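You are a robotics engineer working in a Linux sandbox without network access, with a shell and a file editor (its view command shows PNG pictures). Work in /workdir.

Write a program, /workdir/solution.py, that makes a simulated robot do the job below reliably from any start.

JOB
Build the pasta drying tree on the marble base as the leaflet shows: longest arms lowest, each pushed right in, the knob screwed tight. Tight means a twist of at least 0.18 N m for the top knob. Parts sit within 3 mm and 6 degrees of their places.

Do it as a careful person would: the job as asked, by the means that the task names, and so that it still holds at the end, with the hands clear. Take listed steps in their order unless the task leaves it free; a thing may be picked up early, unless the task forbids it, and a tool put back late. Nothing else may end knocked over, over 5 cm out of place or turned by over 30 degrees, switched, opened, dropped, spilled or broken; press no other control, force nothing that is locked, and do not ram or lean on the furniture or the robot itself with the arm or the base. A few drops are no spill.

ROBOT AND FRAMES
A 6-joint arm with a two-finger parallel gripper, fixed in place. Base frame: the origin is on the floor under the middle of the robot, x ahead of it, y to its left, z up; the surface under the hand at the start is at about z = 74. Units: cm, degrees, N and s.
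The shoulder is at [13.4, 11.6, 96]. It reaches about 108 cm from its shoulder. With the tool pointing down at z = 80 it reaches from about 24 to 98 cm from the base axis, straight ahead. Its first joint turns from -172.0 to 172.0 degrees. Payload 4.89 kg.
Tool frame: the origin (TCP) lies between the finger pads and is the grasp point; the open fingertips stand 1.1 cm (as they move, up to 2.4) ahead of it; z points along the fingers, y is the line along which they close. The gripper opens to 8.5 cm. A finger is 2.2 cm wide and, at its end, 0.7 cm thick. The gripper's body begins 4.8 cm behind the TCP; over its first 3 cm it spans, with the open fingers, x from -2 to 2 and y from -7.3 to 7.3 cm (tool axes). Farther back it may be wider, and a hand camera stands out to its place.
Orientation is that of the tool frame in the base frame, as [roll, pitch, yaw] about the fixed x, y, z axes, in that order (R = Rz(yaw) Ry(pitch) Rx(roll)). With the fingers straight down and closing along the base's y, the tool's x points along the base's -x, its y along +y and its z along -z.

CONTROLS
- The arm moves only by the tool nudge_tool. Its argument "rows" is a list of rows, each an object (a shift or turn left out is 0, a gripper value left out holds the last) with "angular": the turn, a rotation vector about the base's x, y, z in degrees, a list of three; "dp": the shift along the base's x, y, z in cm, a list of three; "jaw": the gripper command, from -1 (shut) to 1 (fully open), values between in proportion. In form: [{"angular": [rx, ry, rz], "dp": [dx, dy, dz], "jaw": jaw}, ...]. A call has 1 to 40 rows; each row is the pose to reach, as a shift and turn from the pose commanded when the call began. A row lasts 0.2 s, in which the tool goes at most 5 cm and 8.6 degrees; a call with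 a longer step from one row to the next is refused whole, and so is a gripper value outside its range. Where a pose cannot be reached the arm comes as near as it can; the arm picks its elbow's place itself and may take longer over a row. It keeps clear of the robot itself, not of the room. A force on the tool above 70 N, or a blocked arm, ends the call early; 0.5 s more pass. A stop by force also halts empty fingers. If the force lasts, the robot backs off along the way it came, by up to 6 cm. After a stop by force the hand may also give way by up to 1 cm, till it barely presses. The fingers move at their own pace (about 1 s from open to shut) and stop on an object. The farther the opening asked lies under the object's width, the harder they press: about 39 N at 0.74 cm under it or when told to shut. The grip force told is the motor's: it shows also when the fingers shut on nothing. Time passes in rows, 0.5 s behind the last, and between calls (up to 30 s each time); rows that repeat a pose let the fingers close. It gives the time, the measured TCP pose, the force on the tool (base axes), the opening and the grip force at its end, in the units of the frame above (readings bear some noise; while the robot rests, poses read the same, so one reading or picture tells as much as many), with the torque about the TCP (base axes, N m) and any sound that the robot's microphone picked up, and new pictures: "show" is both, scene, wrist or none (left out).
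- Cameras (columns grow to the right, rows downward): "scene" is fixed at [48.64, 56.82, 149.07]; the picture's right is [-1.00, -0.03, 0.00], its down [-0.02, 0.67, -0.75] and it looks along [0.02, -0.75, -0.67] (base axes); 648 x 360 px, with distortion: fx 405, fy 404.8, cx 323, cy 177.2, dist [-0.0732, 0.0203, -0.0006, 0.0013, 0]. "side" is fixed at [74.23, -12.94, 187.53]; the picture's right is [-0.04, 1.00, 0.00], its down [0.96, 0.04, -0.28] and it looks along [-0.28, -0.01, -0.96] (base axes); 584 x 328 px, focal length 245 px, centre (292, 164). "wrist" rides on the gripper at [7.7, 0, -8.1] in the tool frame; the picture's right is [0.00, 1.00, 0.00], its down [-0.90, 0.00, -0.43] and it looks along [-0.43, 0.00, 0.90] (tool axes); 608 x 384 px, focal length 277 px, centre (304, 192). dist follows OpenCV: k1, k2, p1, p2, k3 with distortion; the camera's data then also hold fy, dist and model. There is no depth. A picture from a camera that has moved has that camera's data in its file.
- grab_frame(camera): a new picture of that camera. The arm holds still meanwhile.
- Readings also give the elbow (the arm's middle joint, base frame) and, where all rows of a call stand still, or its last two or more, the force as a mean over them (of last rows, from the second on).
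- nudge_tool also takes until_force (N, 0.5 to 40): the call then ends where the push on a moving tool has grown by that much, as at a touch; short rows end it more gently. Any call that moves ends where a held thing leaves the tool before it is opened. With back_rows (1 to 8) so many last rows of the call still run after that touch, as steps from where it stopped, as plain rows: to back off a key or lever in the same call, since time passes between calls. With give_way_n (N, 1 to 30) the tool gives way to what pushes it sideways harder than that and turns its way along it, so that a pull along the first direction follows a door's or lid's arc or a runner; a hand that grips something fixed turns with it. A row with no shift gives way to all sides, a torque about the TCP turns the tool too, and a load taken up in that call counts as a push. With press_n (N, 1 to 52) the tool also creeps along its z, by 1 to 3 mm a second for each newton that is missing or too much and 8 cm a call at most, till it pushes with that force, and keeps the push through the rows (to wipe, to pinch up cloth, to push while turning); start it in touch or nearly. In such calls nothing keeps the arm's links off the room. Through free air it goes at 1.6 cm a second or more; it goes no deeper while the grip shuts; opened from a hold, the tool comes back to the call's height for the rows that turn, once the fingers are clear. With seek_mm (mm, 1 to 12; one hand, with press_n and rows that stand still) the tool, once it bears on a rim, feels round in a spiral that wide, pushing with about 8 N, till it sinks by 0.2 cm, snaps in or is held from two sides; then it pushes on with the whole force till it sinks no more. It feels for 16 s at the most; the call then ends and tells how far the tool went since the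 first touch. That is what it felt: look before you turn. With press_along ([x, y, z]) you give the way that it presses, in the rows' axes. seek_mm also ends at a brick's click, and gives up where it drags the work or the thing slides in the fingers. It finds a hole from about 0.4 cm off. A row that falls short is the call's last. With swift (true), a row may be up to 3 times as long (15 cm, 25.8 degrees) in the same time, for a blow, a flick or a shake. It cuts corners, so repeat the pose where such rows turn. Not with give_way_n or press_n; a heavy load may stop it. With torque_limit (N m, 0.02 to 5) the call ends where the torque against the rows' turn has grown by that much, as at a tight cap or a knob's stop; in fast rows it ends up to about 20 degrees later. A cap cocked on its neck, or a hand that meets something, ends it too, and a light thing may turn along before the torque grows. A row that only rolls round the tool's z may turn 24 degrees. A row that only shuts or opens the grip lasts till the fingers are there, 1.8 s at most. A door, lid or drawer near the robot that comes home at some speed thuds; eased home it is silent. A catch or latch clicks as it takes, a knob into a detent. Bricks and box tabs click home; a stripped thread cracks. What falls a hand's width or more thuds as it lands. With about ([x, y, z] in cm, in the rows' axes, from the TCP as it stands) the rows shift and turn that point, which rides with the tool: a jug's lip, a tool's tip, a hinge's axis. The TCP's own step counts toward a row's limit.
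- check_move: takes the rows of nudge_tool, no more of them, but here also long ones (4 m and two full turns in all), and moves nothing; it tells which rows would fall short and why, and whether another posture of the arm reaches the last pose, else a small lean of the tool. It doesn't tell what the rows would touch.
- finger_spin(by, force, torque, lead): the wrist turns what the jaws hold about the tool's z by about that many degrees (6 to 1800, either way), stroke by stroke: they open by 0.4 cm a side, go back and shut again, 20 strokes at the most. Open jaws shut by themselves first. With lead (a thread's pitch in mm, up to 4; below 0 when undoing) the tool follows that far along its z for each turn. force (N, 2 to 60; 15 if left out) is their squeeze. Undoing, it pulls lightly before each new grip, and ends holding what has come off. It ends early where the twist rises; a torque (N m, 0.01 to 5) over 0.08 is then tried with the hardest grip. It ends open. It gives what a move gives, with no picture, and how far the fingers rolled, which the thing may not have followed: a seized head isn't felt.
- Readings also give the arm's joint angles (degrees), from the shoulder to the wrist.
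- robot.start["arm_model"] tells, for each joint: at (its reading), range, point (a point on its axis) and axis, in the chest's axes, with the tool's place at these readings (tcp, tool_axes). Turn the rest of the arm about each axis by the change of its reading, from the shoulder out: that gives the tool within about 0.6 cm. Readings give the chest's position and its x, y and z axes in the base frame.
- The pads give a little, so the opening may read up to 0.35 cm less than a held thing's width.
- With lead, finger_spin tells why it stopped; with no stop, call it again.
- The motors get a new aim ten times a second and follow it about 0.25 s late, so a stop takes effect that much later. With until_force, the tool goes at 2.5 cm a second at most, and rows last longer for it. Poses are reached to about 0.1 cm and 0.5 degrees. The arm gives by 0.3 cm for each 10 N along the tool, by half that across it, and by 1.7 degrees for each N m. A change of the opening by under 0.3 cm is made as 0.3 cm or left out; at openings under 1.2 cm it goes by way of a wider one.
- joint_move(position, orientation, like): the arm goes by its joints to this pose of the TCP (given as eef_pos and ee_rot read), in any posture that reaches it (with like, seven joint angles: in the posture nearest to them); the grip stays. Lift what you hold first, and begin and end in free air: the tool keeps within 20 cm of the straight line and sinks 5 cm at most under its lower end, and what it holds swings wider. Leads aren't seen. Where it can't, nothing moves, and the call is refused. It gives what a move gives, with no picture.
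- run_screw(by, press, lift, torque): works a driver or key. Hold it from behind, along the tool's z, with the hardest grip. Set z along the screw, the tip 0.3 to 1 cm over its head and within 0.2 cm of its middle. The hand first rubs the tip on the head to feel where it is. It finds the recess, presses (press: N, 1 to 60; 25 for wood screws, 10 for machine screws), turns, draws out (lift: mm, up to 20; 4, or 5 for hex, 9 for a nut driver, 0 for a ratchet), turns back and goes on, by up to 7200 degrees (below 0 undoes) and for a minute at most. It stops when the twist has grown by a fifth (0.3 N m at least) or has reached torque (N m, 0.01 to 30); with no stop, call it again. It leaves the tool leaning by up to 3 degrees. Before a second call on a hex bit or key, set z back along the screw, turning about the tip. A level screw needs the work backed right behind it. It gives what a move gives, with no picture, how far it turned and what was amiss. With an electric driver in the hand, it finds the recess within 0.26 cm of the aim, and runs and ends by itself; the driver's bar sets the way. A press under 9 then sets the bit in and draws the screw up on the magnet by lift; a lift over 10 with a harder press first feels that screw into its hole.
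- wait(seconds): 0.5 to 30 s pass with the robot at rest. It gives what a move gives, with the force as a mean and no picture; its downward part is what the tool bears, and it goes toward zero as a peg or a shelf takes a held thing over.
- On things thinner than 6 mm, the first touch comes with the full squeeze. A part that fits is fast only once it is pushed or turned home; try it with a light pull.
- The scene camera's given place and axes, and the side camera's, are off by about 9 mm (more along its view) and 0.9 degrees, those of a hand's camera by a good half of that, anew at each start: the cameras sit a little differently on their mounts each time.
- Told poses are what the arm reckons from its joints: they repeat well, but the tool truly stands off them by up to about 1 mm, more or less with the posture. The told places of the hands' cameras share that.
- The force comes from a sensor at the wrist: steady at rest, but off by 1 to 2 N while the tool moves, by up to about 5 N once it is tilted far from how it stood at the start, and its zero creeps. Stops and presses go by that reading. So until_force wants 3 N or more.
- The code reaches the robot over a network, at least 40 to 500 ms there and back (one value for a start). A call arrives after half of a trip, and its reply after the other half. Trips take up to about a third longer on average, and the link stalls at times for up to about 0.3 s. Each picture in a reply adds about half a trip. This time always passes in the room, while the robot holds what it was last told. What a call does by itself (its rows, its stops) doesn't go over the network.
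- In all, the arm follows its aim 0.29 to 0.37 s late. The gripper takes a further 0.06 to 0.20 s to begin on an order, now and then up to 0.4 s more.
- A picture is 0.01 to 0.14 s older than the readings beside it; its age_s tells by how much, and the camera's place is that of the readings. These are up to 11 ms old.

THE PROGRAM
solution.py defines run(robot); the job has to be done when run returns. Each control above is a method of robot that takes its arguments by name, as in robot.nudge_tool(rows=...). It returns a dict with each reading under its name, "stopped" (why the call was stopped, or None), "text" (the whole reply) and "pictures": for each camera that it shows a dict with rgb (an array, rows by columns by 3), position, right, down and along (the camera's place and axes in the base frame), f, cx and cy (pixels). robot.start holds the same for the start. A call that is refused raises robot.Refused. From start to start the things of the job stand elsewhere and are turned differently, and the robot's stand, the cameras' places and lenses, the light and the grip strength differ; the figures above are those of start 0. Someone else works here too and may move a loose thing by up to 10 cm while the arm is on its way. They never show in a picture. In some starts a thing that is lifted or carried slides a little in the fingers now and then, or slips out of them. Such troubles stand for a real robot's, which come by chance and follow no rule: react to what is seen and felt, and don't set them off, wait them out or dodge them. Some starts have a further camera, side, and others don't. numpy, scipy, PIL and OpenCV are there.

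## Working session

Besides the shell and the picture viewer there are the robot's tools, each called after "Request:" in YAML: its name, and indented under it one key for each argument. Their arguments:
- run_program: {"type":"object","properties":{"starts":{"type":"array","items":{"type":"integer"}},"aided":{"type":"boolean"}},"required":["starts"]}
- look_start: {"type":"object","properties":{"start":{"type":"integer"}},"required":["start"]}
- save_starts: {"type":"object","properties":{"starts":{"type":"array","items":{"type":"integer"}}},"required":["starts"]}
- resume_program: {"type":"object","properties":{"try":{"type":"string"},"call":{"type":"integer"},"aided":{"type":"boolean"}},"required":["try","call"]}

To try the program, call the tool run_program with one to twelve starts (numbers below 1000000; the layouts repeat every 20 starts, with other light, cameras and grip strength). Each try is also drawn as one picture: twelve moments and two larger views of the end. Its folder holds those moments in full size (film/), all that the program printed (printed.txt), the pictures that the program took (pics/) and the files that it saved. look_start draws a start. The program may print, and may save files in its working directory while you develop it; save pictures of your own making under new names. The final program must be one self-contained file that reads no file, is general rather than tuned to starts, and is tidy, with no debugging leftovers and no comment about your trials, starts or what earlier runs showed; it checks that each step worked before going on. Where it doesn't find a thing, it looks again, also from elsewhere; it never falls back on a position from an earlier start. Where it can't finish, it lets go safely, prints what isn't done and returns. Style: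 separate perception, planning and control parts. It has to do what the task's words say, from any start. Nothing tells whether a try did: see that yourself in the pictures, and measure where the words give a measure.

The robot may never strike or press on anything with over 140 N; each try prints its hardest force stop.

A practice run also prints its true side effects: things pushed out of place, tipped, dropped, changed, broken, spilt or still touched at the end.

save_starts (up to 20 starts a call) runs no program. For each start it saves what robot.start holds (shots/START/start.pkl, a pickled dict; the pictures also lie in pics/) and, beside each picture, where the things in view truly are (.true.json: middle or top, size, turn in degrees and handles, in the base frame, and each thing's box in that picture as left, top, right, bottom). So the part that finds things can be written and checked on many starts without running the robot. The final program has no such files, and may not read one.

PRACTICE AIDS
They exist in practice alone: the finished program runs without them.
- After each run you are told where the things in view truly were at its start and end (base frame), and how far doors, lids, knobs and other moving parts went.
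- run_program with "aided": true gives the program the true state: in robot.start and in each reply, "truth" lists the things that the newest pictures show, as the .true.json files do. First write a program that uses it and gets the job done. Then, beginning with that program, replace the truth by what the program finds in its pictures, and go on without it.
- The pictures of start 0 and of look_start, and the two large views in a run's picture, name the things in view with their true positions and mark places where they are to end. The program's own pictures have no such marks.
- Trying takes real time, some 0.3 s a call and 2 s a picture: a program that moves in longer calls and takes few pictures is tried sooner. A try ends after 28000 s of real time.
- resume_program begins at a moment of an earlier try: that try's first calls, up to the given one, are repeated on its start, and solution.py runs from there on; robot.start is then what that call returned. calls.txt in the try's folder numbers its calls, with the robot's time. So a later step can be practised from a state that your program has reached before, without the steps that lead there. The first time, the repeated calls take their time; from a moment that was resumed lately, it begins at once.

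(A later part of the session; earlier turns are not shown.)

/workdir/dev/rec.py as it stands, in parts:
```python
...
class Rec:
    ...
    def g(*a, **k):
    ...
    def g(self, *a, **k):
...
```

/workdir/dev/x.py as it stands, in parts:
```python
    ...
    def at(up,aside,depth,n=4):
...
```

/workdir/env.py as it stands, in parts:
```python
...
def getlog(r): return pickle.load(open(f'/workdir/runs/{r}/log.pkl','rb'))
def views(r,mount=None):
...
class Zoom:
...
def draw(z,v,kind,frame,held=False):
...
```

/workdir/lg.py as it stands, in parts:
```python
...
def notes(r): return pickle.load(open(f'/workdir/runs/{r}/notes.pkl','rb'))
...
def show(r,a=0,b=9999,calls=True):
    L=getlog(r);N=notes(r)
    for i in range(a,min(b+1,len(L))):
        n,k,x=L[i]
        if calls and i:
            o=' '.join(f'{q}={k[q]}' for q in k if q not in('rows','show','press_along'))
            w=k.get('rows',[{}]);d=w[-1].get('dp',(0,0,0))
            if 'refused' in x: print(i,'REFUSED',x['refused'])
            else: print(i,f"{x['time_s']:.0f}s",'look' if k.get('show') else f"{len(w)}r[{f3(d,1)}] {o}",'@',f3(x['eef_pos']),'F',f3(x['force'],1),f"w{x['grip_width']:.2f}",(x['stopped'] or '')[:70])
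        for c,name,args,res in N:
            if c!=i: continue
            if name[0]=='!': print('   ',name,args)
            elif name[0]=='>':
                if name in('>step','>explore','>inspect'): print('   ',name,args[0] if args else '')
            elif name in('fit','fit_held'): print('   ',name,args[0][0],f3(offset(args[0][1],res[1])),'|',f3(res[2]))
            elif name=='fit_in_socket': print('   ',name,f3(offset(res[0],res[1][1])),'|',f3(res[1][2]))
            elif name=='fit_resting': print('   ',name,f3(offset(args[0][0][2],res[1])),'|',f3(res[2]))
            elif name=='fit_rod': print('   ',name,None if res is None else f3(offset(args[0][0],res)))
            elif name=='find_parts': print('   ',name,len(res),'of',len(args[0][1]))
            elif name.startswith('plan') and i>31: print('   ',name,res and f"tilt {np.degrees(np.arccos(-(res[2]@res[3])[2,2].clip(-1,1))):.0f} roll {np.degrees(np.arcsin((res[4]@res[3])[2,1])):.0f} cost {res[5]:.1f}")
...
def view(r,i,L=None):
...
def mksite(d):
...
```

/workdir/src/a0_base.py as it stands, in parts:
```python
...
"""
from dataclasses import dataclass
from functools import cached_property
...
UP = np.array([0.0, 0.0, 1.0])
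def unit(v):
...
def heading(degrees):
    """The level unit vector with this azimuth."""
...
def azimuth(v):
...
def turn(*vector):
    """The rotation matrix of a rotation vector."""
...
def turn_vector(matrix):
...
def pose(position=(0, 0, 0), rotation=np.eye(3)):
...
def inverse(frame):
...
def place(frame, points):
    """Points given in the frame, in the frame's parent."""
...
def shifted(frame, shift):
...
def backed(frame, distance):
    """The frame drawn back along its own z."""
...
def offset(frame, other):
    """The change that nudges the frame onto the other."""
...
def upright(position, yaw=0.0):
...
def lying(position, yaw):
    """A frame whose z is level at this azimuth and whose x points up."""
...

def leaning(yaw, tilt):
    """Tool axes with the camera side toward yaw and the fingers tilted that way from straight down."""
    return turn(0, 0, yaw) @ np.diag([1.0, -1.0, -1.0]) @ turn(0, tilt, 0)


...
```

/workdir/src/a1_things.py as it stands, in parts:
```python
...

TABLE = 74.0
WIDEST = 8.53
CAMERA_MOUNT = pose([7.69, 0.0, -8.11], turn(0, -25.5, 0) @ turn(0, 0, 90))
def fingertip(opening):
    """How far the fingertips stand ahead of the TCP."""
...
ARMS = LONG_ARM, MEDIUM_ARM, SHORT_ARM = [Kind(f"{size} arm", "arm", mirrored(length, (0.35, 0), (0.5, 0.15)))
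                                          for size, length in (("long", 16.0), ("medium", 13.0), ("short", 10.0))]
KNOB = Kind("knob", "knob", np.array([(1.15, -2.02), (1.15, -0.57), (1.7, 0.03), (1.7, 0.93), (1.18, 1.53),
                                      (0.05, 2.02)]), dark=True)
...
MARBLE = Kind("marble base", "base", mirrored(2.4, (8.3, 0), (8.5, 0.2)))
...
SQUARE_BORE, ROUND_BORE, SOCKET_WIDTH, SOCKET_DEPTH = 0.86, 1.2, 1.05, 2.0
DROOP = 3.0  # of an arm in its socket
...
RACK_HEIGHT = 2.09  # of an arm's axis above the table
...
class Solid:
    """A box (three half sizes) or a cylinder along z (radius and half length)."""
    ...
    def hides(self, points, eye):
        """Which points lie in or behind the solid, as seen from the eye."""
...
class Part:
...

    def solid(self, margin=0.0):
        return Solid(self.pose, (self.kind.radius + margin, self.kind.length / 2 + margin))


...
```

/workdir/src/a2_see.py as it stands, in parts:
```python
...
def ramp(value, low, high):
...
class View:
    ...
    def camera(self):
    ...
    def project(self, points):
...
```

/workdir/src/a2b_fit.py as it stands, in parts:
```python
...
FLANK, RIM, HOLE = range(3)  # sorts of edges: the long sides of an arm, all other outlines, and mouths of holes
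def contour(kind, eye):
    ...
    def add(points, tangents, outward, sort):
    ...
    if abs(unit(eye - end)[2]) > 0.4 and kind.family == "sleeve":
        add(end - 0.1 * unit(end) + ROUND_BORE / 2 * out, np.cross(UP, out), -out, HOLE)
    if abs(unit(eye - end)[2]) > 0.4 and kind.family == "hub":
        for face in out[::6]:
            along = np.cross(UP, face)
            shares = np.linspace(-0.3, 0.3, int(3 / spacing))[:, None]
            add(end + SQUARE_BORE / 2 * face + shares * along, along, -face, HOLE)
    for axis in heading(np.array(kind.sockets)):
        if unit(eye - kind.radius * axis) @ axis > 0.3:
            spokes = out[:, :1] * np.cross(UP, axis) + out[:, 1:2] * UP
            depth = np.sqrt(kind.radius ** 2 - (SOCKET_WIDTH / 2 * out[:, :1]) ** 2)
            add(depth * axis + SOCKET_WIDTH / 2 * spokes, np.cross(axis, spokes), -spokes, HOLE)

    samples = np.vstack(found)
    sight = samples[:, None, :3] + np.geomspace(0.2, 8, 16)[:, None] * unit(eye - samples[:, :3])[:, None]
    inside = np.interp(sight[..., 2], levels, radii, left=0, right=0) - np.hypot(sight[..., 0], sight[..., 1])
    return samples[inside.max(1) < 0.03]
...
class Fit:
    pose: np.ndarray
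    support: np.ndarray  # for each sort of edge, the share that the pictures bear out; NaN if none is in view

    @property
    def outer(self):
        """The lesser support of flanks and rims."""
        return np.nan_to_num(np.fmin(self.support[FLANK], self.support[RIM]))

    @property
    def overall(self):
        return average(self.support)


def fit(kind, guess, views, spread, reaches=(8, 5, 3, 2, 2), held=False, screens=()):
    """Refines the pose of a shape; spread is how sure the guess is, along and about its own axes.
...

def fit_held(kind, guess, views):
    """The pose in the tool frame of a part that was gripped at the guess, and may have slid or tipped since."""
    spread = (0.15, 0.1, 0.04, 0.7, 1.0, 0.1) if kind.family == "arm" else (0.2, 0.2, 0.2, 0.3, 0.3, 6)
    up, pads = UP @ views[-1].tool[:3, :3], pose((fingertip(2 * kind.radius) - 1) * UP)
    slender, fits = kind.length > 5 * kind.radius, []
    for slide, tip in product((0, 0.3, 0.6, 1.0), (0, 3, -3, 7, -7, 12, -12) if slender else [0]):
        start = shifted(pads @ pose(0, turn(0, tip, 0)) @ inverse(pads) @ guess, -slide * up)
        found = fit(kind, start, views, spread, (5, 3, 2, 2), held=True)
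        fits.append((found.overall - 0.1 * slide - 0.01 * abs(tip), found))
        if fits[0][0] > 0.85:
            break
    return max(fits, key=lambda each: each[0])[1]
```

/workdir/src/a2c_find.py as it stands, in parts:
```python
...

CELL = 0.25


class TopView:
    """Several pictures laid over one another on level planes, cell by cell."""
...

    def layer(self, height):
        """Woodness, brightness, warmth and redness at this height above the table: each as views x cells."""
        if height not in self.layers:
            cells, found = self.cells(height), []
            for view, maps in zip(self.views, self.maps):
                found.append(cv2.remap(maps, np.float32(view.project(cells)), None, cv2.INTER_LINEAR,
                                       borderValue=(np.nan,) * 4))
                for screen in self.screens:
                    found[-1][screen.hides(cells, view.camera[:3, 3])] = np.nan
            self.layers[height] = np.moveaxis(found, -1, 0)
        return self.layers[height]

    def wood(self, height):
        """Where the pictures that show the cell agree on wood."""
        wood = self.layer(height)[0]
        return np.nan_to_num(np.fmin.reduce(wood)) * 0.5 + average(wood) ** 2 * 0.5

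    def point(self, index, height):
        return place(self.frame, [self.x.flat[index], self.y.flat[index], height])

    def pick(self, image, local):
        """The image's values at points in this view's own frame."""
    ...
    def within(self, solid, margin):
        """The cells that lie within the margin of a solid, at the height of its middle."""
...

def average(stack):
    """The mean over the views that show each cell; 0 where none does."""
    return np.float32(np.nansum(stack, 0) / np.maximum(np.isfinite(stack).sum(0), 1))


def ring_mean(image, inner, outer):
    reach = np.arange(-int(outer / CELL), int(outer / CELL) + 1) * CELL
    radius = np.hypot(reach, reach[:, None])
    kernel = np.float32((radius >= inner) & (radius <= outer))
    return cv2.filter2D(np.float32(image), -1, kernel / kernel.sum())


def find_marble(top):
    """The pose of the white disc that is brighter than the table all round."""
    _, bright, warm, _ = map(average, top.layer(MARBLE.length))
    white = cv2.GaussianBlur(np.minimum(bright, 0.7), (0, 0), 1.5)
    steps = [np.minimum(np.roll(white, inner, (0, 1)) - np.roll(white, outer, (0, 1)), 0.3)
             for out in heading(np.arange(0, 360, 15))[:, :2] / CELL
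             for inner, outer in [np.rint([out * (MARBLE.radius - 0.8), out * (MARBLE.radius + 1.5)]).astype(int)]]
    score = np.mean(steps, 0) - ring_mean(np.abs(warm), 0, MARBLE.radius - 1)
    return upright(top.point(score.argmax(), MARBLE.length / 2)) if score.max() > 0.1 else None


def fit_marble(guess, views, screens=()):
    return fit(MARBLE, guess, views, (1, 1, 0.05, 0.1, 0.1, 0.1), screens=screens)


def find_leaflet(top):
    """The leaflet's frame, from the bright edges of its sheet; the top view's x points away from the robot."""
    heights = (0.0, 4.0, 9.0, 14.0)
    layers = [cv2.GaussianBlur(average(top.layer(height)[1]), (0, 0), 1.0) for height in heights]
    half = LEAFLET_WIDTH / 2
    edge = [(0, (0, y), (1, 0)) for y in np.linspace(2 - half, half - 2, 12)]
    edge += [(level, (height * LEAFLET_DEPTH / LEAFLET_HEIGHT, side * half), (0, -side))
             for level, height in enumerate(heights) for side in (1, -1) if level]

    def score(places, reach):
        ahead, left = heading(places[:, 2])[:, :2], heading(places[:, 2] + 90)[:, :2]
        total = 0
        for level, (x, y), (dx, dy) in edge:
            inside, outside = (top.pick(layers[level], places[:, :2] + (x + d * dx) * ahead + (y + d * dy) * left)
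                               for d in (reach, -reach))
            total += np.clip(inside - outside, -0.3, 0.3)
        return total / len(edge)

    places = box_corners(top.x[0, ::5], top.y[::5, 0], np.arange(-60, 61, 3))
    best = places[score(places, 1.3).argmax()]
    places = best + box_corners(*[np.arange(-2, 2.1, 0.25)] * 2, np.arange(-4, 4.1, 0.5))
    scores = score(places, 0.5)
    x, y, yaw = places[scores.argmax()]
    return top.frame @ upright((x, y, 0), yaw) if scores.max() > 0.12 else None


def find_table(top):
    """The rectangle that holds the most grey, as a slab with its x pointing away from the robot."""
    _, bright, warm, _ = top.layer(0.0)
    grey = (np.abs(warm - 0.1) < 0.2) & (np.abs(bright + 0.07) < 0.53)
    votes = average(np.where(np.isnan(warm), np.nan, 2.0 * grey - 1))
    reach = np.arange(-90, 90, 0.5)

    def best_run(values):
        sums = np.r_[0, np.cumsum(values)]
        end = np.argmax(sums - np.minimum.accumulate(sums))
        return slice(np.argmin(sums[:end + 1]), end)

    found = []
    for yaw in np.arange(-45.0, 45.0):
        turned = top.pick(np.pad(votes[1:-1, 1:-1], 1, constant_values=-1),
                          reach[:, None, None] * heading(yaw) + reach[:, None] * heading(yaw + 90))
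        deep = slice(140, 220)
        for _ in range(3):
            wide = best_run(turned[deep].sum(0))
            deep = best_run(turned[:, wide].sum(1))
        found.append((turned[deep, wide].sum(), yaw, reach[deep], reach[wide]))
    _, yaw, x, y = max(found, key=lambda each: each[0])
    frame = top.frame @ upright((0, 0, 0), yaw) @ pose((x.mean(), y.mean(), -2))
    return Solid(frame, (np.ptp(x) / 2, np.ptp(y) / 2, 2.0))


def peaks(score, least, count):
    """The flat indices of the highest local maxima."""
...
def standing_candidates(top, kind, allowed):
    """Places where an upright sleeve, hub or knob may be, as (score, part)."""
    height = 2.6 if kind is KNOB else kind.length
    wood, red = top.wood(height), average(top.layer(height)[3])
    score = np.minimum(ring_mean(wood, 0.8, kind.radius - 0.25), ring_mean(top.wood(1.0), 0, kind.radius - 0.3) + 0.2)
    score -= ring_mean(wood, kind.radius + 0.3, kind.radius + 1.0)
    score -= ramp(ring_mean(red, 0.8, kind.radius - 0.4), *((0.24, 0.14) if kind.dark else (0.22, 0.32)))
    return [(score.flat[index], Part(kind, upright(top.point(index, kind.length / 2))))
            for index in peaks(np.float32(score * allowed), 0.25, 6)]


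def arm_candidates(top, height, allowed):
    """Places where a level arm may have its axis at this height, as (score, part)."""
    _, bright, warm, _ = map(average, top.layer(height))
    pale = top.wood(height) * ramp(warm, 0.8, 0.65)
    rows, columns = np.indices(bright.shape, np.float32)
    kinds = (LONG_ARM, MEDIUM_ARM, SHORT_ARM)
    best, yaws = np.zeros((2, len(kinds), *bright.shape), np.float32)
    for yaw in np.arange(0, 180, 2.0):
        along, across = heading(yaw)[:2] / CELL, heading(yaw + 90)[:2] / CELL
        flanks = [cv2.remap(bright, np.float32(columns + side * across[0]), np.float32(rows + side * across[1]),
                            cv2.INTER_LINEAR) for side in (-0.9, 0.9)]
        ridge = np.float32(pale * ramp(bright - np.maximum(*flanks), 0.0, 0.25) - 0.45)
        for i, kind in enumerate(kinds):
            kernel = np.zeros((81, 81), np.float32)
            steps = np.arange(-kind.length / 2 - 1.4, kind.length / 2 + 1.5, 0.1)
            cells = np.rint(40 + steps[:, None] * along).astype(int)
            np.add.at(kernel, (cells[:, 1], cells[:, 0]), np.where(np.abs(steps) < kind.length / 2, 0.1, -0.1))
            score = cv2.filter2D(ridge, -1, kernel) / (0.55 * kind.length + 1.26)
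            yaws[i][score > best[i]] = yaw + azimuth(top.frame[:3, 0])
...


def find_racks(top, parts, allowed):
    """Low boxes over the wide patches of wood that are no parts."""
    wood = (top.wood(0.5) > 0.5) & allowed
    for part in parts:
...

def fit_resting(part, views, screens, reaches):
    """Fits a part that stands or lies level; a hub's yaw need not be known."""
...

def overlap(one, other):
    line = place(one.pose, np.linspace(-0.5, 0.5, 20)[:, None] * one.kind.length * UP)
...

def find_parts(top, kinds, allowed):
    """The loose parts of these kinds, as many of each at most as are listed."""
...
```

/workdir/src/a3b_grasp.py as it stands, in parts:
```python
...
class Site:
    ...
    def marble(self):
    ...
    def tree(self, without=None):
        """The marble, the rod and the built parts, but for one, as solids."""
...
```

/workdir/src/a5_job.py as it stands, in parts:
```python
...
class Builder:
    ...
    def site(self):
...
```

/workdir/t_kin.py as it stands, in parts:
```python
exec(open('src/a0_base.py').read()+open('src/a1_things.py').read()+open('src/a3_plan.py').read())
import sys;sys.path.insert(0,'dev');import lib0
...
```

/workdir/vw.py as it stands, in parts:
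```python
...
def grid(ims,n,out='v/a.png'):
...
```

```bash
cd /workdir; cat > t.py <<'E'
from lg import *
M=lambda x:pose(x['eef_pos'],Rotation.from_euler('xyz',x['ee_rot'],degrees=True).as_matrix())
for s in (101,103,107,109):
    r=f'019_start{s}';L=getlog(r);cmd=M(L[0][2]);res=[];seg=0;txt=set();pair=[]
    for i,(n,k,x) in enumerate(L[1:],1):
        if 'refused' in x: continue
        if n!='nudge_tool' or x['stopped'] or k.get('seek_mm'):
            cmd=M(x);seg+=1;txt.add(''.join(c for c in (x['stopped'] or '') if not c.isdigit()));continue
        w=k['rows'][-1];cmd=pose(cmd[:3,3]+w.get('dp',(0,0,0)),turn(*w.get('angular',(0,0,0)))@cmd[:3,:3])
        e=np.r_[M(x)[:3,3]-cmd[:3,3],turn_vector(M(x)[:3,:3]@cmd[:3,:3].T)]
        if k.get('show'): res.append((seg,*e));pair.append(e-laste)
        laste=e
    res=np.array(res);segs=[res[res[:,0]==g,1:] for g in np.unique(res[:,0])];segs=[g for g in segs if len(g)>=5]
    print(s,'all mean',res[:,1:].mean(0),'sd',res[:,1:].std(0));print('  within',np.sqrt(np.mean([g.var(0,ddof=1) for g in segs],0)),'between',np.std([g.mean(0) for g in segs],0),'settle',np.std(pair,0))
print(txt)
E
python t.py
```

```text
101 all mean [-0.005  0.001 -0.02   0.014  0.038  0.007] sd [0.034 0.034 0.038 0.149 0.163 0.148]
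  within [0.025 0.025 0.025 0.111 0.138 0.107] between [0.012 0.012 0.02  0.059 0.074 0.031] settle [0.011 0.013 0.014 0.055 0.039 0.073]
103 all mean [ 0.003  0.008 -0.013 -0.004 -0.002  0.021] sd [0.043 0.043 0.03  0.179 0.188 0.166]
  within [0.024 0.028 0.024 0.162 0.166 0.138] between [0.013 0.025 0.019 0.051 0.048 0.146] settle [0.013 0.014 0.016 0.038 0.037 0.056]
107 all mean [-0.005  0.003 -0.01  -0.001 -0.011  0.019] sd [0.039 0.036 0.032 0.16  0.16  0.178]
  within [0.026 0.029 0.024 0.138 0.128 0.11 ] between [0.012 0.019 0.003 0.039 0.042 0.13 ] settle [0.014 0.017 0.013 0.045 0.042 0.057]
109 all mean [-0.016  0.003 -0.026 -0.035  0.005  0.001] sd [0.043 0.067 0.064 0.258 0.242 0.213]
  within [0.028 0.027 0.044 0.267 0.232 0.167] between [0.036 0.08  0.03  0.133 0.123 0.142] settle [0.013 0.016 0.015 0.047 0.048 0.062]
{'stopped in row : the held thing left the tool; the commanded pose is now the measured one', 'stopped in row : it sank and bears again, or is held from two sides; the commanded pose is now the measured one', "stopped in row : the force on the tool changed by as much as was asked; the commanded pose now lies on the row's line, as far along as the tool got"}
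```

```bash
cd /workdir; cat > t.py <<'E'
from lg import *
r='019_start100';L=getlog(r);N=notes(r)
F=[x for x in N if x[1]=='find_parts']
first=F[0][3];print(F[1][2][0][1]);got=F[1][3]
print([(p[1],p[2][:2,3].round(1)) for p in got])
print([(p[1],p[2][:2,3].round(1)) for p in first if p[1] in F[1][2][0][1]])
st=[x for x in N if x[1]=='>take_stock'][1];V=[view(r,v[1],L) for v in st[2][0]]
grid([cv2.resize(v.rgb,None,fx=.75,fy=.75) for v in V[:8]],4)
E
python t.py
```

```text
['long sleeve', 'pale hub', 'long arm', 'long arm', 'long arm', 'long arm', 'short sleeve', 'dark hub', 'medium arm', 'medium arm', 'medium arm', 'medium arm', 'short sleeve', 'pale hub', 'short arm', 'short arm', 'short arm', 'short arm', 'knob']
[('long arm', array([77.1,  9.7])), ('pale hub', array([ 75.7, -11.9])), ('medium arm', array([71.6,  6.5])), ('long arm', array([ 28.3, -35.1])), ('medium arm', array([68.8,  4.9])), ('long arm', array([66.1,  3.3])), ('long arm', array([ 26.2, -41.1])), ('short arm', array([74.4,  8.1])), ('medium arm', array([ 24.2, -47.2])), ('short sleeve', array([ 23.5, -58. ])), ('short arm', array([ 25.2, -44.2])), ('medium arm', array([ 29.3, -32. ])), ('short arm', array([ 27.2, -38.1])), ('dark hub', array([51. , -9.4])), ('knob', array([ 46.7, -40.9])), ('short arm', array([63.3,  1.6])), ('long sleeve', array([ 15.3, -61.6]))]
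[('long arm', array([77.1,  9.7])), ('pale hub', array([ 75.7, -11.9])), ('medium arm', array([71.6,  6.5])), ('long arm', array([ 28.3, -35.1])), ('short sleeve', array([ 23.5, -58.1])), ('short arm', array([74.4,  8. ])), ('long arm', array([ 26.2, -41.2])), ('medium arm', array([ 24.2, -47.2])), ('medium arm', array([68.8,  4.8])), ('long arm', array([66.1,  3.3])), ('short arm', array([ 27.2, -38.1])), ('short arm', array([ 25.2, -44.2])), ('medium arm', array([ 29.3, -32. ])), ('dark hub', array([51. , -9.4])), ('short arm', array([63.3,  1.6])), ('knob', array([ 46.7, -40.9])), ('long sleeve', array([ 15.3, -61.6]))]
```

View /workdir/v/a.png

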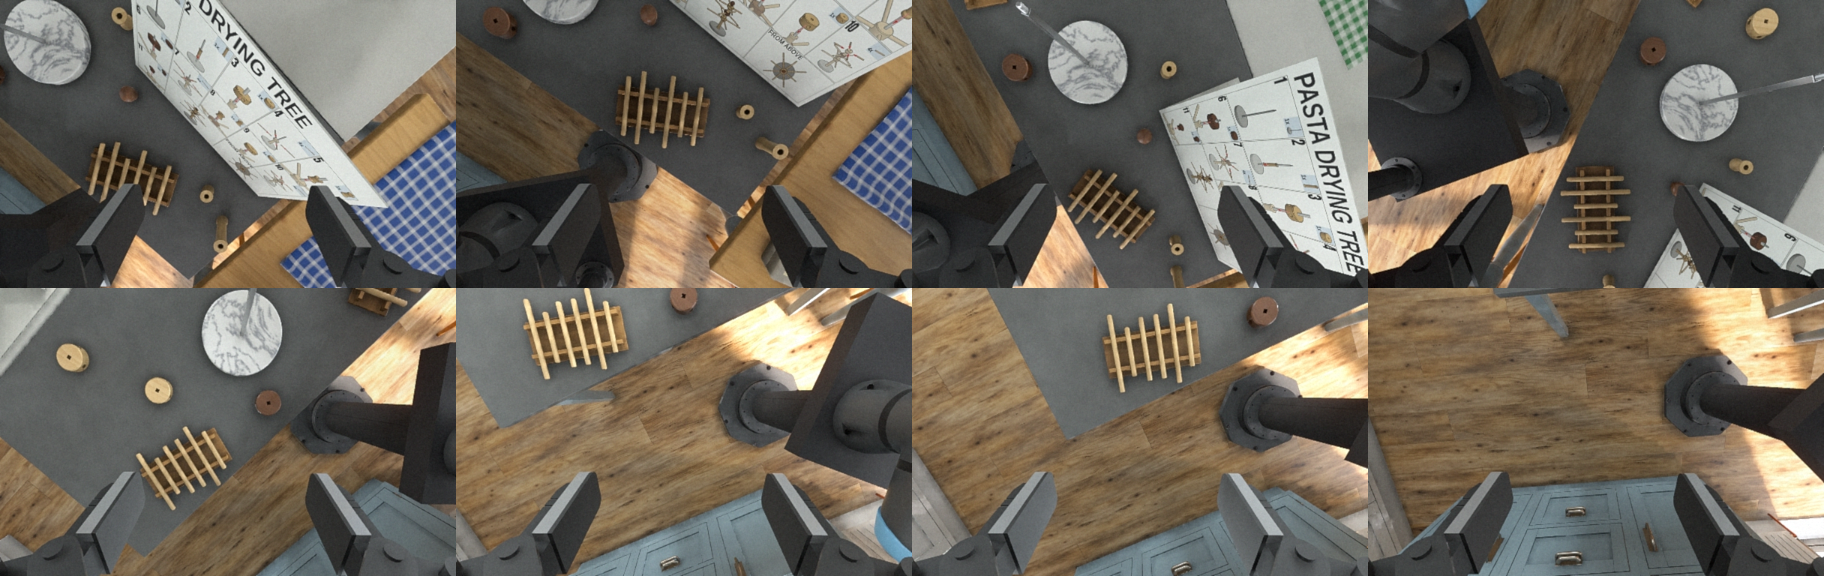

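```bash
cd /workdir; cat > t.py <<'E'
from lg import *
for s in (100,101,103,105,106,107,108,109):
    r=f'019_start{s}';N=notes(r)
    st=[x for x in N if x[1]=='>take_stock'][0];site=mksite(st[3]['site'])
    a=[x for x in N if x[1]=='>explore'][0][3]['area']
    print(s,site.table.frame[:2,3],round(azimuth(site.table.frame[:3,0])),np.round(site.table.half,1),'area',a[:2,3],round(azimuth(a[:3,0])),'leaf',site.leaflet[:2,3],round(azimuth(site.leaflet[:3,0])),[f'{len(x[3])}/{len(x[2][0][1])}' for x in N if x[1]=='find_parts'])
r='019_start100';L=getlog(r);N=notes(r)
st=[x for x in N if x[1]=='>take_stock'][0];site=mksite(st[3]['site']);V=[view(r,v[1],L) for v in st[2][0]]
a=[x for x in N if x[1]=='>explore'][0][3]['area']
top=TopView(V[:8],a,(50,85));_,bright,warm,_=top.layer(0.0)
grey=(np.abs(warm-0.1)<0.2)&(np.abs(bright+0.07)<0.53);votes=average(np.where(np.isnan(warm),np.nan,2.0*grey-1))
ims=[np.uint8(np.clip(x,0,1)*255)[...,None].repeat(3,2) for x in (votes/2+.5,average(bright)/3+.5,average(warm)+.3)]
m=top.within(Solid(shifted(site.table.frame,2*UP),site.table.half),0);
for i in ims: i[(m^np.roll(m,2,(0,1)))]=(255,0,0)
grid(ims,3);print(V[0].hand_camera.cast)
E
python t.py
```

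```text
100 [ 52.626 -23.007] -45 [18. 60.  2.] area [ 44.541 -12.717] -18 leaf [ 37.795 -56.298] -47 ['17/19', '17/19', '6/8', '6/8', '6/8', '6/8', '6/8', '6/8', '6/8', '6/8', '6/8', '6/8', '6/8', '6/8', '6/8', '6/8']
101 [ 65.941 -43.523] -45 [27.  59.8  2. ] area [ 60.54  -31.995] -30 leaf [ 50.341 -67.169] -46 ['19/19', '9/9', '7/7']
103 [ 62.667 -54.149] -45 [26.8 59.5  2. ] area [ 56.122 -54.627] -47 leaf [ 45.983 -80.555] -44 ['19/19', '8/8', '2/2']
105 [ 76.351 -39.558] -45 [26.5 59.5  2. ] area [ 70.343 -34.251] -28 leaf [ 60.251 -65.98 ] -46 ['19/19', '19/19', '8/8']
106 [ 62.503 -53.913] -45 [27.  59.8  2. ] area [ 63.045 -51.972] -42 leaf [ 48.639 -77.064] -45 ['19/19']
107 [ 59.187 -43.494] -45 [27.  59.8  2. ] area [ 56.896 -41.54 ] -39 leaf [ 40.908 -71.41 ] -45 ['19/19', '17/18', '17/18', '11/11']
108 [ 62.316 -39.509] -46 [26.5 59.5  2. ] area [ 51.031 -37.883] -40 leaf [ 45.067 -67.496] -43 ['19/19', '13/13']
109 [ 58.993 -43.399] -46 [26.8 59.8  2. ] area [ 51.95  -40.846] -42 leaf [ 43.001 -69.351] -46 ['19/19', '16/16', '5/5', '4/5', '4/5', '4/5', '4/5', '4/5', '4/5', '4/5', '4/5', '4/5', '4/5', '4/5', '4/5']
0.0178446676582098
```

View /workdir/v/a.png

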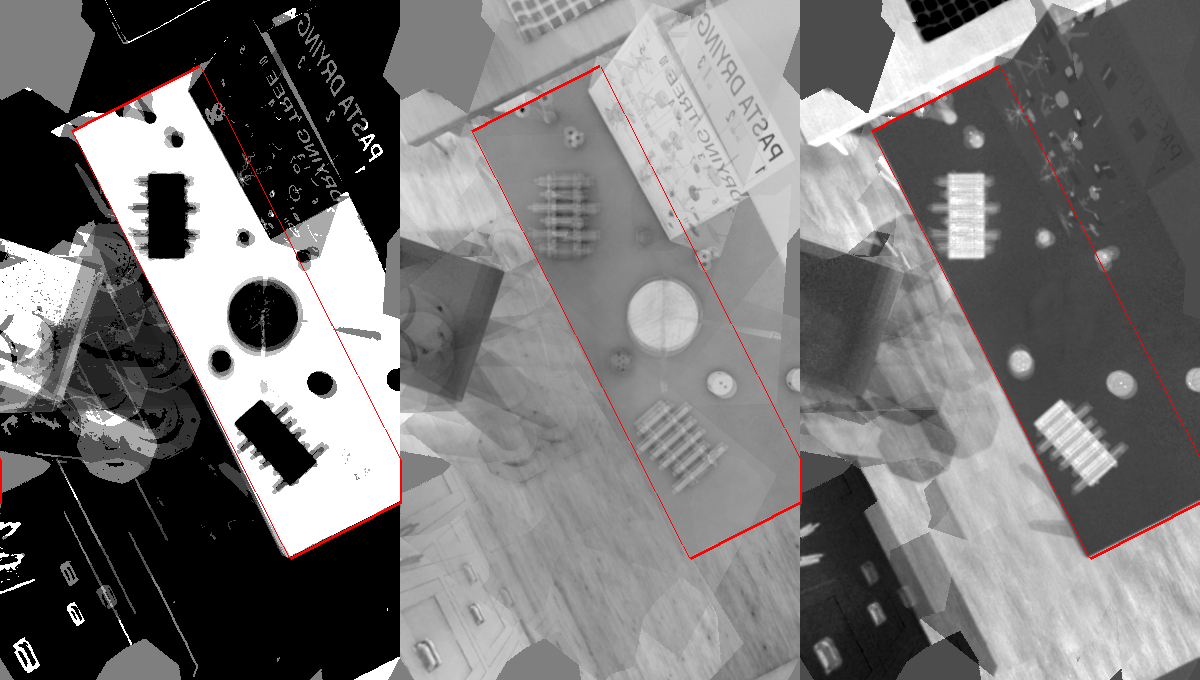

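```bash
cd /workdir; cat > t.py <<'E'
from lg import *
ims=[]
for s in (101,103,107):
    r=f'019_start{s}';L=getlog(r);N=notes(r)
    c,_,args,st=[x for x in N if x[1]=='>screw_on'][0];site=mksite(st['site']);rod=[x for x in N if x[1]=='fit_rod'][-1][3];held=[x for x in N if x[1]=='fit_held'][-1][3][1]
    print(s,'tool z at seat',(rod@args[0]@inverse(held))[:3,3])
    for i in range(c+6,len(L)):
        n,k,x=L[i];t=x['text']
        print(' ',i,n[:6],x['time_s'],x['eef_pos'],x['ee_rot'][2],x['force'],x['grip_width'],(x['stopped'] or '')[:50],t[t.find('chest axes'):].split('\n')[1:3] if n!='nudge_tool' else '')
    v=view(r,len(L)-1,L);f=fit(KNOB,rod@args[0],[v],(.05,.05,.3,.1,.1,.1));print(offset(rod@args[0],f.pose),f.support)
    z=Zoom(v,v.project(f.pose[:3,3]),220,200,2);draw(z,v,KNOB,f.pose);ims.append(z.im)
grid(ims,3)
E
python t.py
```

```text
101 tool z at seat [ 65.096 -32.185 104.231]
  449 nudge_ 1158.6 [65.08, -32.16, 105.99] 94.1 [1.0, -0.4, 2.3] 3.35  
  450 nudge_ 1162.8 [65.08, -32.11, 104.85] 94.1 [-0.2, 2.3, 3.0] 3.35 stopped in row 17: the force on the tool changed b 
  451 nudge_ 1164.1 [65.08, -32.11, 104.85] 94.1 [-0.3, 2.2, 3.3] 3.35  
  452 finger 1232.7 [65.09, -32.09, 104.59] -15.4 [0.7, -0.4, 1.4] 4.9  ['fingers rolled: 1010.0', 'strokes: 7']
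  453 nudge_ 1235.3 [65.09, -32.09, 104.59] -15.4 [0.6, -0.2, 1.4] 4.9  
  454 finger 1302.9 [65.17, -32.12, 104.44] -15.1 [0.1, 0.1, 0.8] 4.93  ['fingers rolled: 900.0', 'strokes: 6']
  455 nudge_ 1305.4 [65.17, -32.12, 104.44] -15.1 [-0.1, -0.1, 1.0] 4.93  
  456 finger 1343.8 [65.11, -32.14, 104.43] 115.8 [0.0, -0.1, 2.0] 4.93 the twist at the wrist rose to the torque asked fo ['fingers rolled: 277.0', 'strokes: 4']
  457 nudge_ 1345.0 [65.11, -32.14, 104.43] 115.8 [-0.1, -0.3, 2.4] 4.93  
  458 nudge_ 1346.7 [65.11, -32.14, 104.43] 115.8 [0.1, -0.3, 2.1] 5.4  
  459 nudge_ 1349.0 [65.07, -32.11, 111.41] 115.8 [0.5, -0.7, 0.7] 5.4  
  460 nudge_ 1350.3 [65.07, -32.11, 111.41] 115.8 [0.2, -0.7, 0.2] 5.4  
[ 0.005 -0.009 -0.16  -0.001 -0.002  0.   ] [  nan 0.701   nan]
103 tool z at seat [ 56.215 -53.173 104.172]
  544 nudge_ 1452.3 [56.19, -53.13, 105.97] 120.2 [-0.3, -0.8, -0.5] 3.37  
  545 nudge_ 1457.3 [56.18, -53.13, 104.81] 120.2 [-2.3, 0.2, -0.3] 3.37 stopped in row 16: the force on the tool changed b 
  546 nudge_ 1458.6 [56.18, -53.13, 104.81] 120.2 [-2.3, 0.1, -0.3] 3.37  
  547 finger 1528.0 [56.18, -53.16, 104.59] -30.1 [-0.4, -0.9, -0.5] 4.83  ['fingers rolled: 1050.0', 'strokes: 7']
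  548 nudge_ 1529.3 [56.18, -53.16, 104.59] -30.1 [-0.3, -0.8, -0.6] 4.83  
  549 finger 1600.0 [56.22, -53.18, 104.41] -30.0 [0.0, -1.0, -0.5] 4.9  ['fingers rolled: 900.0', 'strokes: 6']
  550 nudge_ 1601.4 [56.22, -53.18, 104.41] -30.0 [0.0, -0.7, -0.6] 4.9  
  551 finger 1641.5 [56.22, -53.18, 104.38] 145.9 [-0.4, -0.7, -0.7] 4.93 the twist at the wrist rose to the torque asked fo ['fingers rolled: 224.0', 'strokes: 4']
  552 nudge_ 1643.7 [56.22, -53.18, 104.38] 145.9 [-0.6, -0.7, -0.8] 4.93  
  553 nudge_ 1645.4 [56.22, -53.18, 104.37] 145.9 [-0.3, -0.7, -0.8] 5.41  
  554 nudge_ 1647.7 [56.28, -53.13, 111.35] 145.9 [-0.4, -1.0, -1.1] 5.41  
  555 nudge_ 1649.0 [56.27, -53.15, 111.35] 145.9 [-0.4, -0.8, -1.1] 5.41  
[-0.012  0.014 -0.19   0.001 -0.002  0.   ] [  nan 0.895   nan]
107 tool z at seat [ 49.596 -38.09  104.213]
  669 nudge_ 1540.4 [49.6, -38.13, 106.0] 107.1 [1.3, -0.8, 1.3] 3.36  
  670 nudge_ 1543.8 [49.51, -38.12, 105.34] 107.1 [0.9, -1.6, 1.6] 3.36 stopped in row 13: the force on the tool changed b 
  671 nudge_ 1545.0 [49.55, -38.11, 105.37] 107.1 [-0.9, -2.1, 2.1] 3.36  
  672 finger 1612.0 [49.64, -38.11, 105.21] -23.2 [1.8, -0.9, 0.8] 4.92  ['fingers rolled: 1030.0', 'strokes: 7']
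  673 nudge_ 1614.3 [49.64, -38.11, 105.21] -23.2 [1.6, -0.7, 1.0] 4.92  
  674 finger 1680.4 [49.65, -38.1, 104.99] -23.2 [2.6, -1.2, 1.0] 4.92  ['fingers rolled: 900.0', 'strokes: 6']
  675 nudge_ 1681.7 [49.65, -38.1, 104.99] -23.2 [2.7, -1.1, 0.9] 4.92  
  676 finger 1729.2 [49.63, -38.07, 104.87] 123.1 [1.7, -0.9, 1.5] 5.0 the twist at the wrist rose to the torque asked fo ['fingers rolled: 381.0', 'strokes: 5']
  677 nudge_ 1731.3 [49.63, -38.07, 104.87] 123.1 [2.0, -1.1, 1.5] 5.0  
  678 nudge_ 1733.3 [49.63, -38.08, 104.87] 123.1 [2.2, -0.9, 1.4] 5.44  
  679 nudge_ 1735.6 [49.52, -38.05, 111.89] 123.0 [2.2, -0.9, 0.9] 5.44  
  680 nudge_ 1736.8 [49.52, -38.04, 111.86] 123.1 [2.1, -0.8, 1.2] 5.44  
[-0.01   0.018 -0.043  0.    -0.     0.   ] [  nan 0.464   nan]
```

View /workdir/v/a.png

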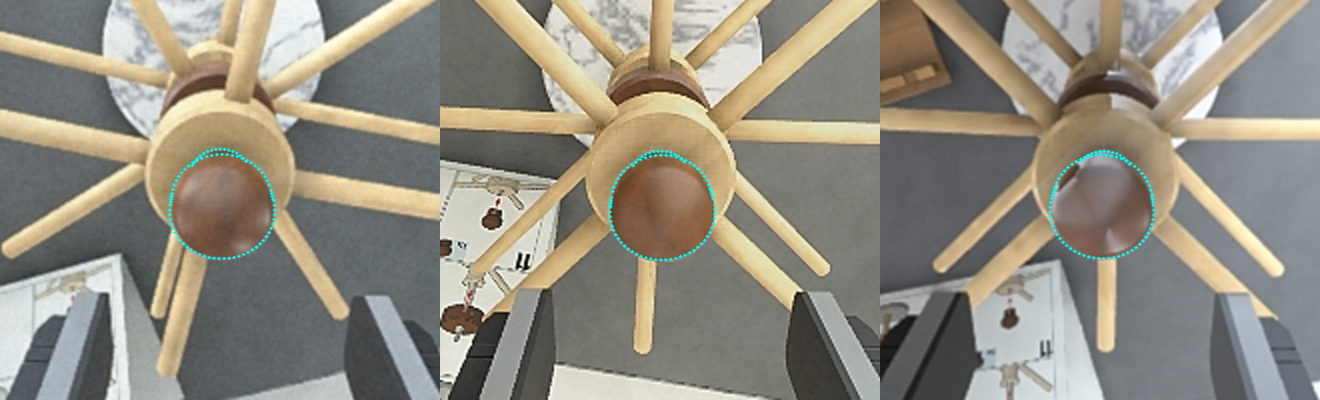

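```bash
cd /workdir; cp -r src src_019; python - <<'E'
import re
def sub(f,a,b,n=1):
    s=open(f).read();assert s.count(a)>=1,(f,a);open(f,'w').write(s.replace(a,b) if n==0 else s.replace(a,b,n))
sub('src/a1_things.py','TABLE = 74.0\n','TABLE, TABLE_DEPTH = 74.0, 55.0\n')
sub('src/a0_base.py','''def leaning(''','''def levelled(frame, height):
    """The frame moved to this height, with its z swung level."""
    swing = np.degrees(np.arcsin(frame[2, 2])) * unit(np.cross(UP, frame[:3, 2]))
    return pose((*frame[:2, 3], height), turn(*swing) @ frame[:3, :3])


def leaning(''')
sub('src/a1_things.py','''    def solid(self, margin=0.0):''','''    @property
    def stands(self):
        return abs(self.pose[2, 2]) > 0.9

    def solid(self, margin=0.0):''')
f='src/a2b_fit.py'
sub(f,'@ axis > 0.3:','@ axis > 0.15:')
s=open(f).read();i=s.index('def fit_held')
open(f,'w').write(s[:i]+'''def fit_held(kind, guess, views):
    """The pose in the tool frame of a part that was gripped at the guess, and may have slid or tipped since."""
    spread, least = (0.2, 0.2, 0.2, 0.3, 0.3, 6), 0.4
    if kind.family == "arm":
        # The camera can hardly tell an arm's height, so the height is kept unless the tip is clearly off.
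        found = fit(kind, guess, views, (0.01, 0.1, 0.15, 0.7, 0.05, 0.1), (5, 3, 2, 2), held=True)
        if found.outer > 0.6 and abs(offset(guess, found.pose)[2]) < 0.18:
            return found.pose
        spread, least = (0.15, 0.1, 0.04, 0.7, 1.0, 0.1), 0.65
    up, pads = UP @ views[-1].tool[:3, :3], pose((fingertip(2 * kind.radius) - 1) * UP)
    slender, fits = kind.length > 5 * kind.radius, []
    for slide, tip in product((0, 0.3, 0.6, 1.0), (0, 3, -3, 7, -7, 12, -12) if slender else [0]):
        start = shifted(pads @ pose(0, turn(0, tip, 0)) @ inverse(pads) @ guess, -slide * up)
        found = fit(kind, start, views, spread, (5, 3, 2, 2), held=True)
        fits.append((found.overall - 0.1 * slide - 0.015 * abs(tip), found))
        if fits[0][0] > 0.85:
            break
    found = max(fits, key=lambda each: each[0])[1]
    return found.pose if found.outer > least else guess


def fit_resting(part, views, screens, reaches, askew=False):
    """Fits a part that stands, lies level or, if that is allowed, lies askew. A hub's yaw need not be known."""
    kind, guess = part.kind, part.pose
    if askew:
        found = fit(kind, guess, views, (0.5, 0.5, 0.5, 3, 3, 0.1), reaches, screens=screens)
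        usual = [height for height in (RACK_HEIGHT, kind.radius) if abs(found.pose[2, 3] - TABLE - height) < 0.25]
        if not usual or abs(found.pose[2, 2]) > 0.03:
            return found
        guess, reaches = levelled(found.pose, TABLE + usual[0]), (3, 2, 2)
    spread = (0.5, 0.5, 0.05, 0.1, 0.1, 10) if part.stands else (0.02, 0.4, 0.5, 3, 0.1, 0.1)
    found = fit(kind, guess, views, spread, reaches, screens=screens)
    if kind.family == "hub" and found.outer > 0.5 and not found.support[HOLE] > 0.8:
        turned = [fit(kind, found.pose @ upright(0, yaw), views, spread, (4, 3, 2, 2), screens=screens)
                  for yaw in range(0, 90, 15)]
        found = max(turned, key=lambda each: np.nansum(each.support))
    return found


def fit_marble(guess, views, screens=()):
    return fit(MARBLE, guess, views, (1, 1, 0.05, 0.1, 0.1, 0.1), screens=screens)


def marble_has_stayed(site, views):
    found = fit_marble(site.marble.pose, views, site.tree()[1:])
    return found.outer > 0.4 and np.linalg.norm(offset(site.marble.pose, found.pose)[:2]) < 0.25


def fit_hub(site, hub, views, screens):
    """Fits a hub that is built in; it has some play round the rod."""
    fits = []
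    for yaw in (0, 5, -5, 10, -10):
        guess = site.rod @ hub.pose @ upright(0, yaw)
        fits.append(fit(hub.kind, guess, views, (0.1, 0.1, 0.08, 0.2, 0.2, 2), screens=site.tree(hub)[1:] + screens))
        if fits[-1].support[HOLE] > 0.6:
            return fits[-1]
    return fits[0]


def sagging(kind, seat, lack):
    """The pose of an arm that hangs in its socket and lacks this much to its seat."""
    mouth = place(seat, (kind.length / 2 - SOCKET_DEPTH) * UP)
    droop = DROOP * SOCKET_DEPTH / (SOCKET_DEPTH - np.clip(lack, 0, 1.3))
    return pose(mouth, turn(*droop * np.cross(seat[:3, 2], UP))) @ pose(-mouth) @ backed(seat, lack)


def fit_in_socket(site, part, views):
    """Fits an arm that is built in."""
    fits = []
    for lack, yaw in product((0, 0.5, 1.0), (0, 2, -2, 4.5, -4.5)):
        guess = sagging(part.kind, site.rod @ upright(0, yaw) @ part.pose, lack)
        found = fit(part.kind, guess, views, (0.1, 0.2, 0.3, 1, 0.5, 0.1), (6, 4, 3, 2, 2), screens=site.tree(part)[1:])
        fits.append((found.overall - 0.1 * lack - 0.01 * abs(yaw), found))
        if fits[-1][0] > 0.85:
            break
    return max(fits, key=lambda each: each[0])[1]
''')

f='src/a2c_find.py'
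s=open(f).read()
a=s.index('    def layer(self');b=s.index('    def point(self')
s=s[:a]+'''    def layer(self, height):
        """How the cells look at this height above the table, to the pictures that show them."""
        if height not in self.layers:
            cells, total, count, least = self.cells(height), 0, 0, np.nan
            for view, maps in zip(self.views, self.maps):
                seen = cv2.remap(maps, np.float32(view.project(cells)), None, cv2.INTER_LINEAR,
                                 borderValue=(np.nan,) * 4)
                shown = np.isfinite(seen[..., 0])
                for screen in self.screens:
                    shown[shown] = ~screen.hides(cells[shown], view.camera[:3, 3])
                grey = (np.abs(seen[..., 1] + 0.07) < 0.53) & (np.abs(seen[..., 2] - 0.1) < 0.2)
                total = total + np.where(shown[..., None], np.dstack([seen, 2 * np.float32(grey) - 1]), 0)
                count, least = count + shown, np.fmin(least, np.where(shown, seen[..., 0], np.nan))
            wood, *others = np.float32(np.moveaxis(total, -1, 0) / np.maximum(count, 1))
            self.layers[height] = Layer(np.float32(np.nan_to_num(least) + wood ** 2) / 2, *others)
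        return self.layers[height]

'''+s[b:]
s=s.replace('CELL = 0.25\n','CELL = 0.25\nLayer = namedtuple("Layer", "wood bright warm red grey")\n')
a=s.index('def average(');b=s.index('def ring_mean');s=s[:a]+s[b:]
s=s.replace('''    _, bright, warm, _ = map(average, top.layer(MARBLE.length))
    white = cv2.GaussianBlur(np.minimum(bright, 0.7)''','''    layer = top.layer(MARBLE.length)
    white = cv2.GaussianBlur(np.minimum(layer.bright, 0.7)''').replace('ring_mean(np.abs(warm), 0','ring_mean(np.abs(layer.warm), 0')
a=s.index('def fit_marble');b=s.index('def find_leaflet');s=s[:a]+s[b:]
s=s.replace('average(top.layer(height)[1])','top.layer(height).bright')
s=s.replace('''    _, bright, warm, _ = top.layer(0.0)
    grey = (np.abs(warm - 0.1) < 0.2) & (np.abs(bright + 0.07) < 0.53)
    votes = average(np.where(np.isnan(warm), np.nan, 2.0 * grey - 1))
''','''    votes = np.pad(top.layer(0.0).grey[1:-1, 1:-1], 1, constant_values=-1)
''').replace('''top.pick(np.pad(votes[1:-1, 1:-1], 1, constant_values=-1),
                          reach''','top.pick(votes, reach')
s=s.replace('''pose((x.mean(), y.mean(), -2))
    return Solid(frame, (np.ptp(x) / 2, np.ptp(y) / 2, 2.0))''','''pose((x[0] + TABLE_DEPTH / 2, y.mean(), -2))
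    return Solid(frame, (TABLE_DEPTH / 2, np.ptp(y) / 2, 2.0))''')
s=s.replace('"""The rectangle that holds the most grey, as a slab with its x pointing away from the robot."""','"""The table as a slab with its x pointing away from the robot, from the rectangle that holds the most grey."""')
s=s.replace('''    wood, red = top.wood(height), average(top.layer(height)[3])
    score = np.minimum(ring_mean(wood, 0.8, kind.radius - 0.25), ring_mean(top.wood(1.0), 0, kind.radius - 0.3) + 0.2)
''','''    wood, red, foot = top.layer(height).wood, top.layer(height).red, top.layer(1.0).wood
    score = np.minimum(ring_mean(wood, 0.8, kind.radius - 0.25), ring_mean(foot, 0, kind.radius - 0.3) + 0.2)
''')
a=s.index('def arm_candidates');b=s.index('def find_racks')
s=s[:a]+'''def lying_candidates(top, kind, height, allowed):
    """Places where a level arm, sleeve or knob may have its axis at this height, as (score, part)."""
    layer = top.layer(height)
    body, ground = (layer.wood * ramp(layer.warm, 0.8, 0.65), layer.bright) if kind in ARMS else (layer.wood,) * 2
    rows, columns = np.indices(body.shape, np.float32)
    steps = np.arange(-kind.length / 2 - 1.4, kind.length / 2 + 1.5, 0.1)
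    best, yaws = np.zeros((2, *body.shape), np.float32)
    for yaw in np.arange(0, 180, 2.0 if kind in ARMS else 10.0):
        along, across = heading(yaw)[:2] / CELL, heading(yaw + 90)[:2] * (kind.radius + 0.4) / CELL
        flanks = [cv2.remap(ground, np.float32(columns + side * across[0]), np.float32(rows + side * across[1]),
                            cv2.INTER_LINEAR) for side in (-1, 1)]
        ridge = np.float32(body * ramp(ground - np.maximum(*flanks), 0.0, 0.25) - 0.45)
        kernel, cells = np.zeros((81, 81), np.float32), np.rint(40 + steps[:, None] * along).astype(int)
        np.add.at(kernel, (cells[:, 1], cells[:, 0]), np.where(np.abs(steps) < kind.length / 2, 0.1, -0.1))
        score = cv2.filter2D(ridge, -1, kernel) / (0.55 * kind.length + 1.26)
        yaws[score > best] = yaw + azimuth(top.frame[:3, 0])
        best = np.maximum(best, score)
    return [(best.flat[index], Part(kind, lying(top.point(index, height), yaws.flat[index] + end)))
            for index in peaks(best * allowed, 0.3, 20) for end in ((0, 180) if kind is KNOB else [0])]


'''+s[b:]
s=s.replace('top.wood(0.5)','top.layer(0.5).wood')
a=s.index('def fit_resting');b=s.index('def overlap');s=s[:a]+s[b:]
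a=s.index('def find_parts')
s=s[:a]+'''def confirmed(top, candidates, kinds, known, askew):
    """The known parts and the best candidates that the pictures bear out, as many of each kind as are listed."""
    ranked, parts = [], list(known)
    for score, part in candidates:
        if not any(overlap(part, other) for other in known):
            found = fit_resting(part, top.views, top.screens, (6, 4, 3, 2) if askew else (4, 3, 2), askew)
            if found.outer > 0.5 and found.outer + score / 2 > (0.85 if askew else 1.0):
                ranked.append((found.outer + score / 2, Part(part.kind, found.pose)))
    for _, part in sorted(ranked, key=lambda each: -each[0]):
        if (part.kind in missing(kinds, parts)
                and not any(overlap(part, other) or overlap(other, part) for other in parts)):
            parts.append(part)
    return parts


def missing(kinds, parts):
    """The kinds of which there are fewer parts than are listed."""
    return [kind for kind in dict.fromkeys(kinds) if sum(part.kind is kind for part in parts) < kinds.count(kind)]


def find_parts(top, kinds, allowed):
    """The loose parts of these kinds: first those that stand or lie in a rack, then those that have fallen."""
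    candidates = []
    for kind in missing(kinds, []):
        candidates += (lying_candidates(top, kind, RACK_HEIGHT, allowed) if kind in ARMS
                       else standing_candidates(top, kind, allowed))
    parts, candidates = confirmed(top, candidates, kinds, [], False), []
    for kind in missing(kinds, parts):
        heights = (0.5, 1.3, RACK_HEIGHT, 2.9) if kind in ARMS else [kind.radius] * (kind.family != "hub")
        candidates += [each for height in heights for each in lying_candidates(top, kind, height, allowed)]
    return confirmed(top, candidates, kinds, parts, True)
'''
open(f,'w').write(s)
sub('src/a2b_fit.py','return average(self.support)','return np.nansum(self.support) / max(np.isfinite(self.support).sum(), 1)')
sub('src/a0_base.py','from dataclasses import','from collections import namedtuple\nfrom dataclasses import')
E
grep -n "average\|\.wood(" src/*.py
```

```text
(no output)
```

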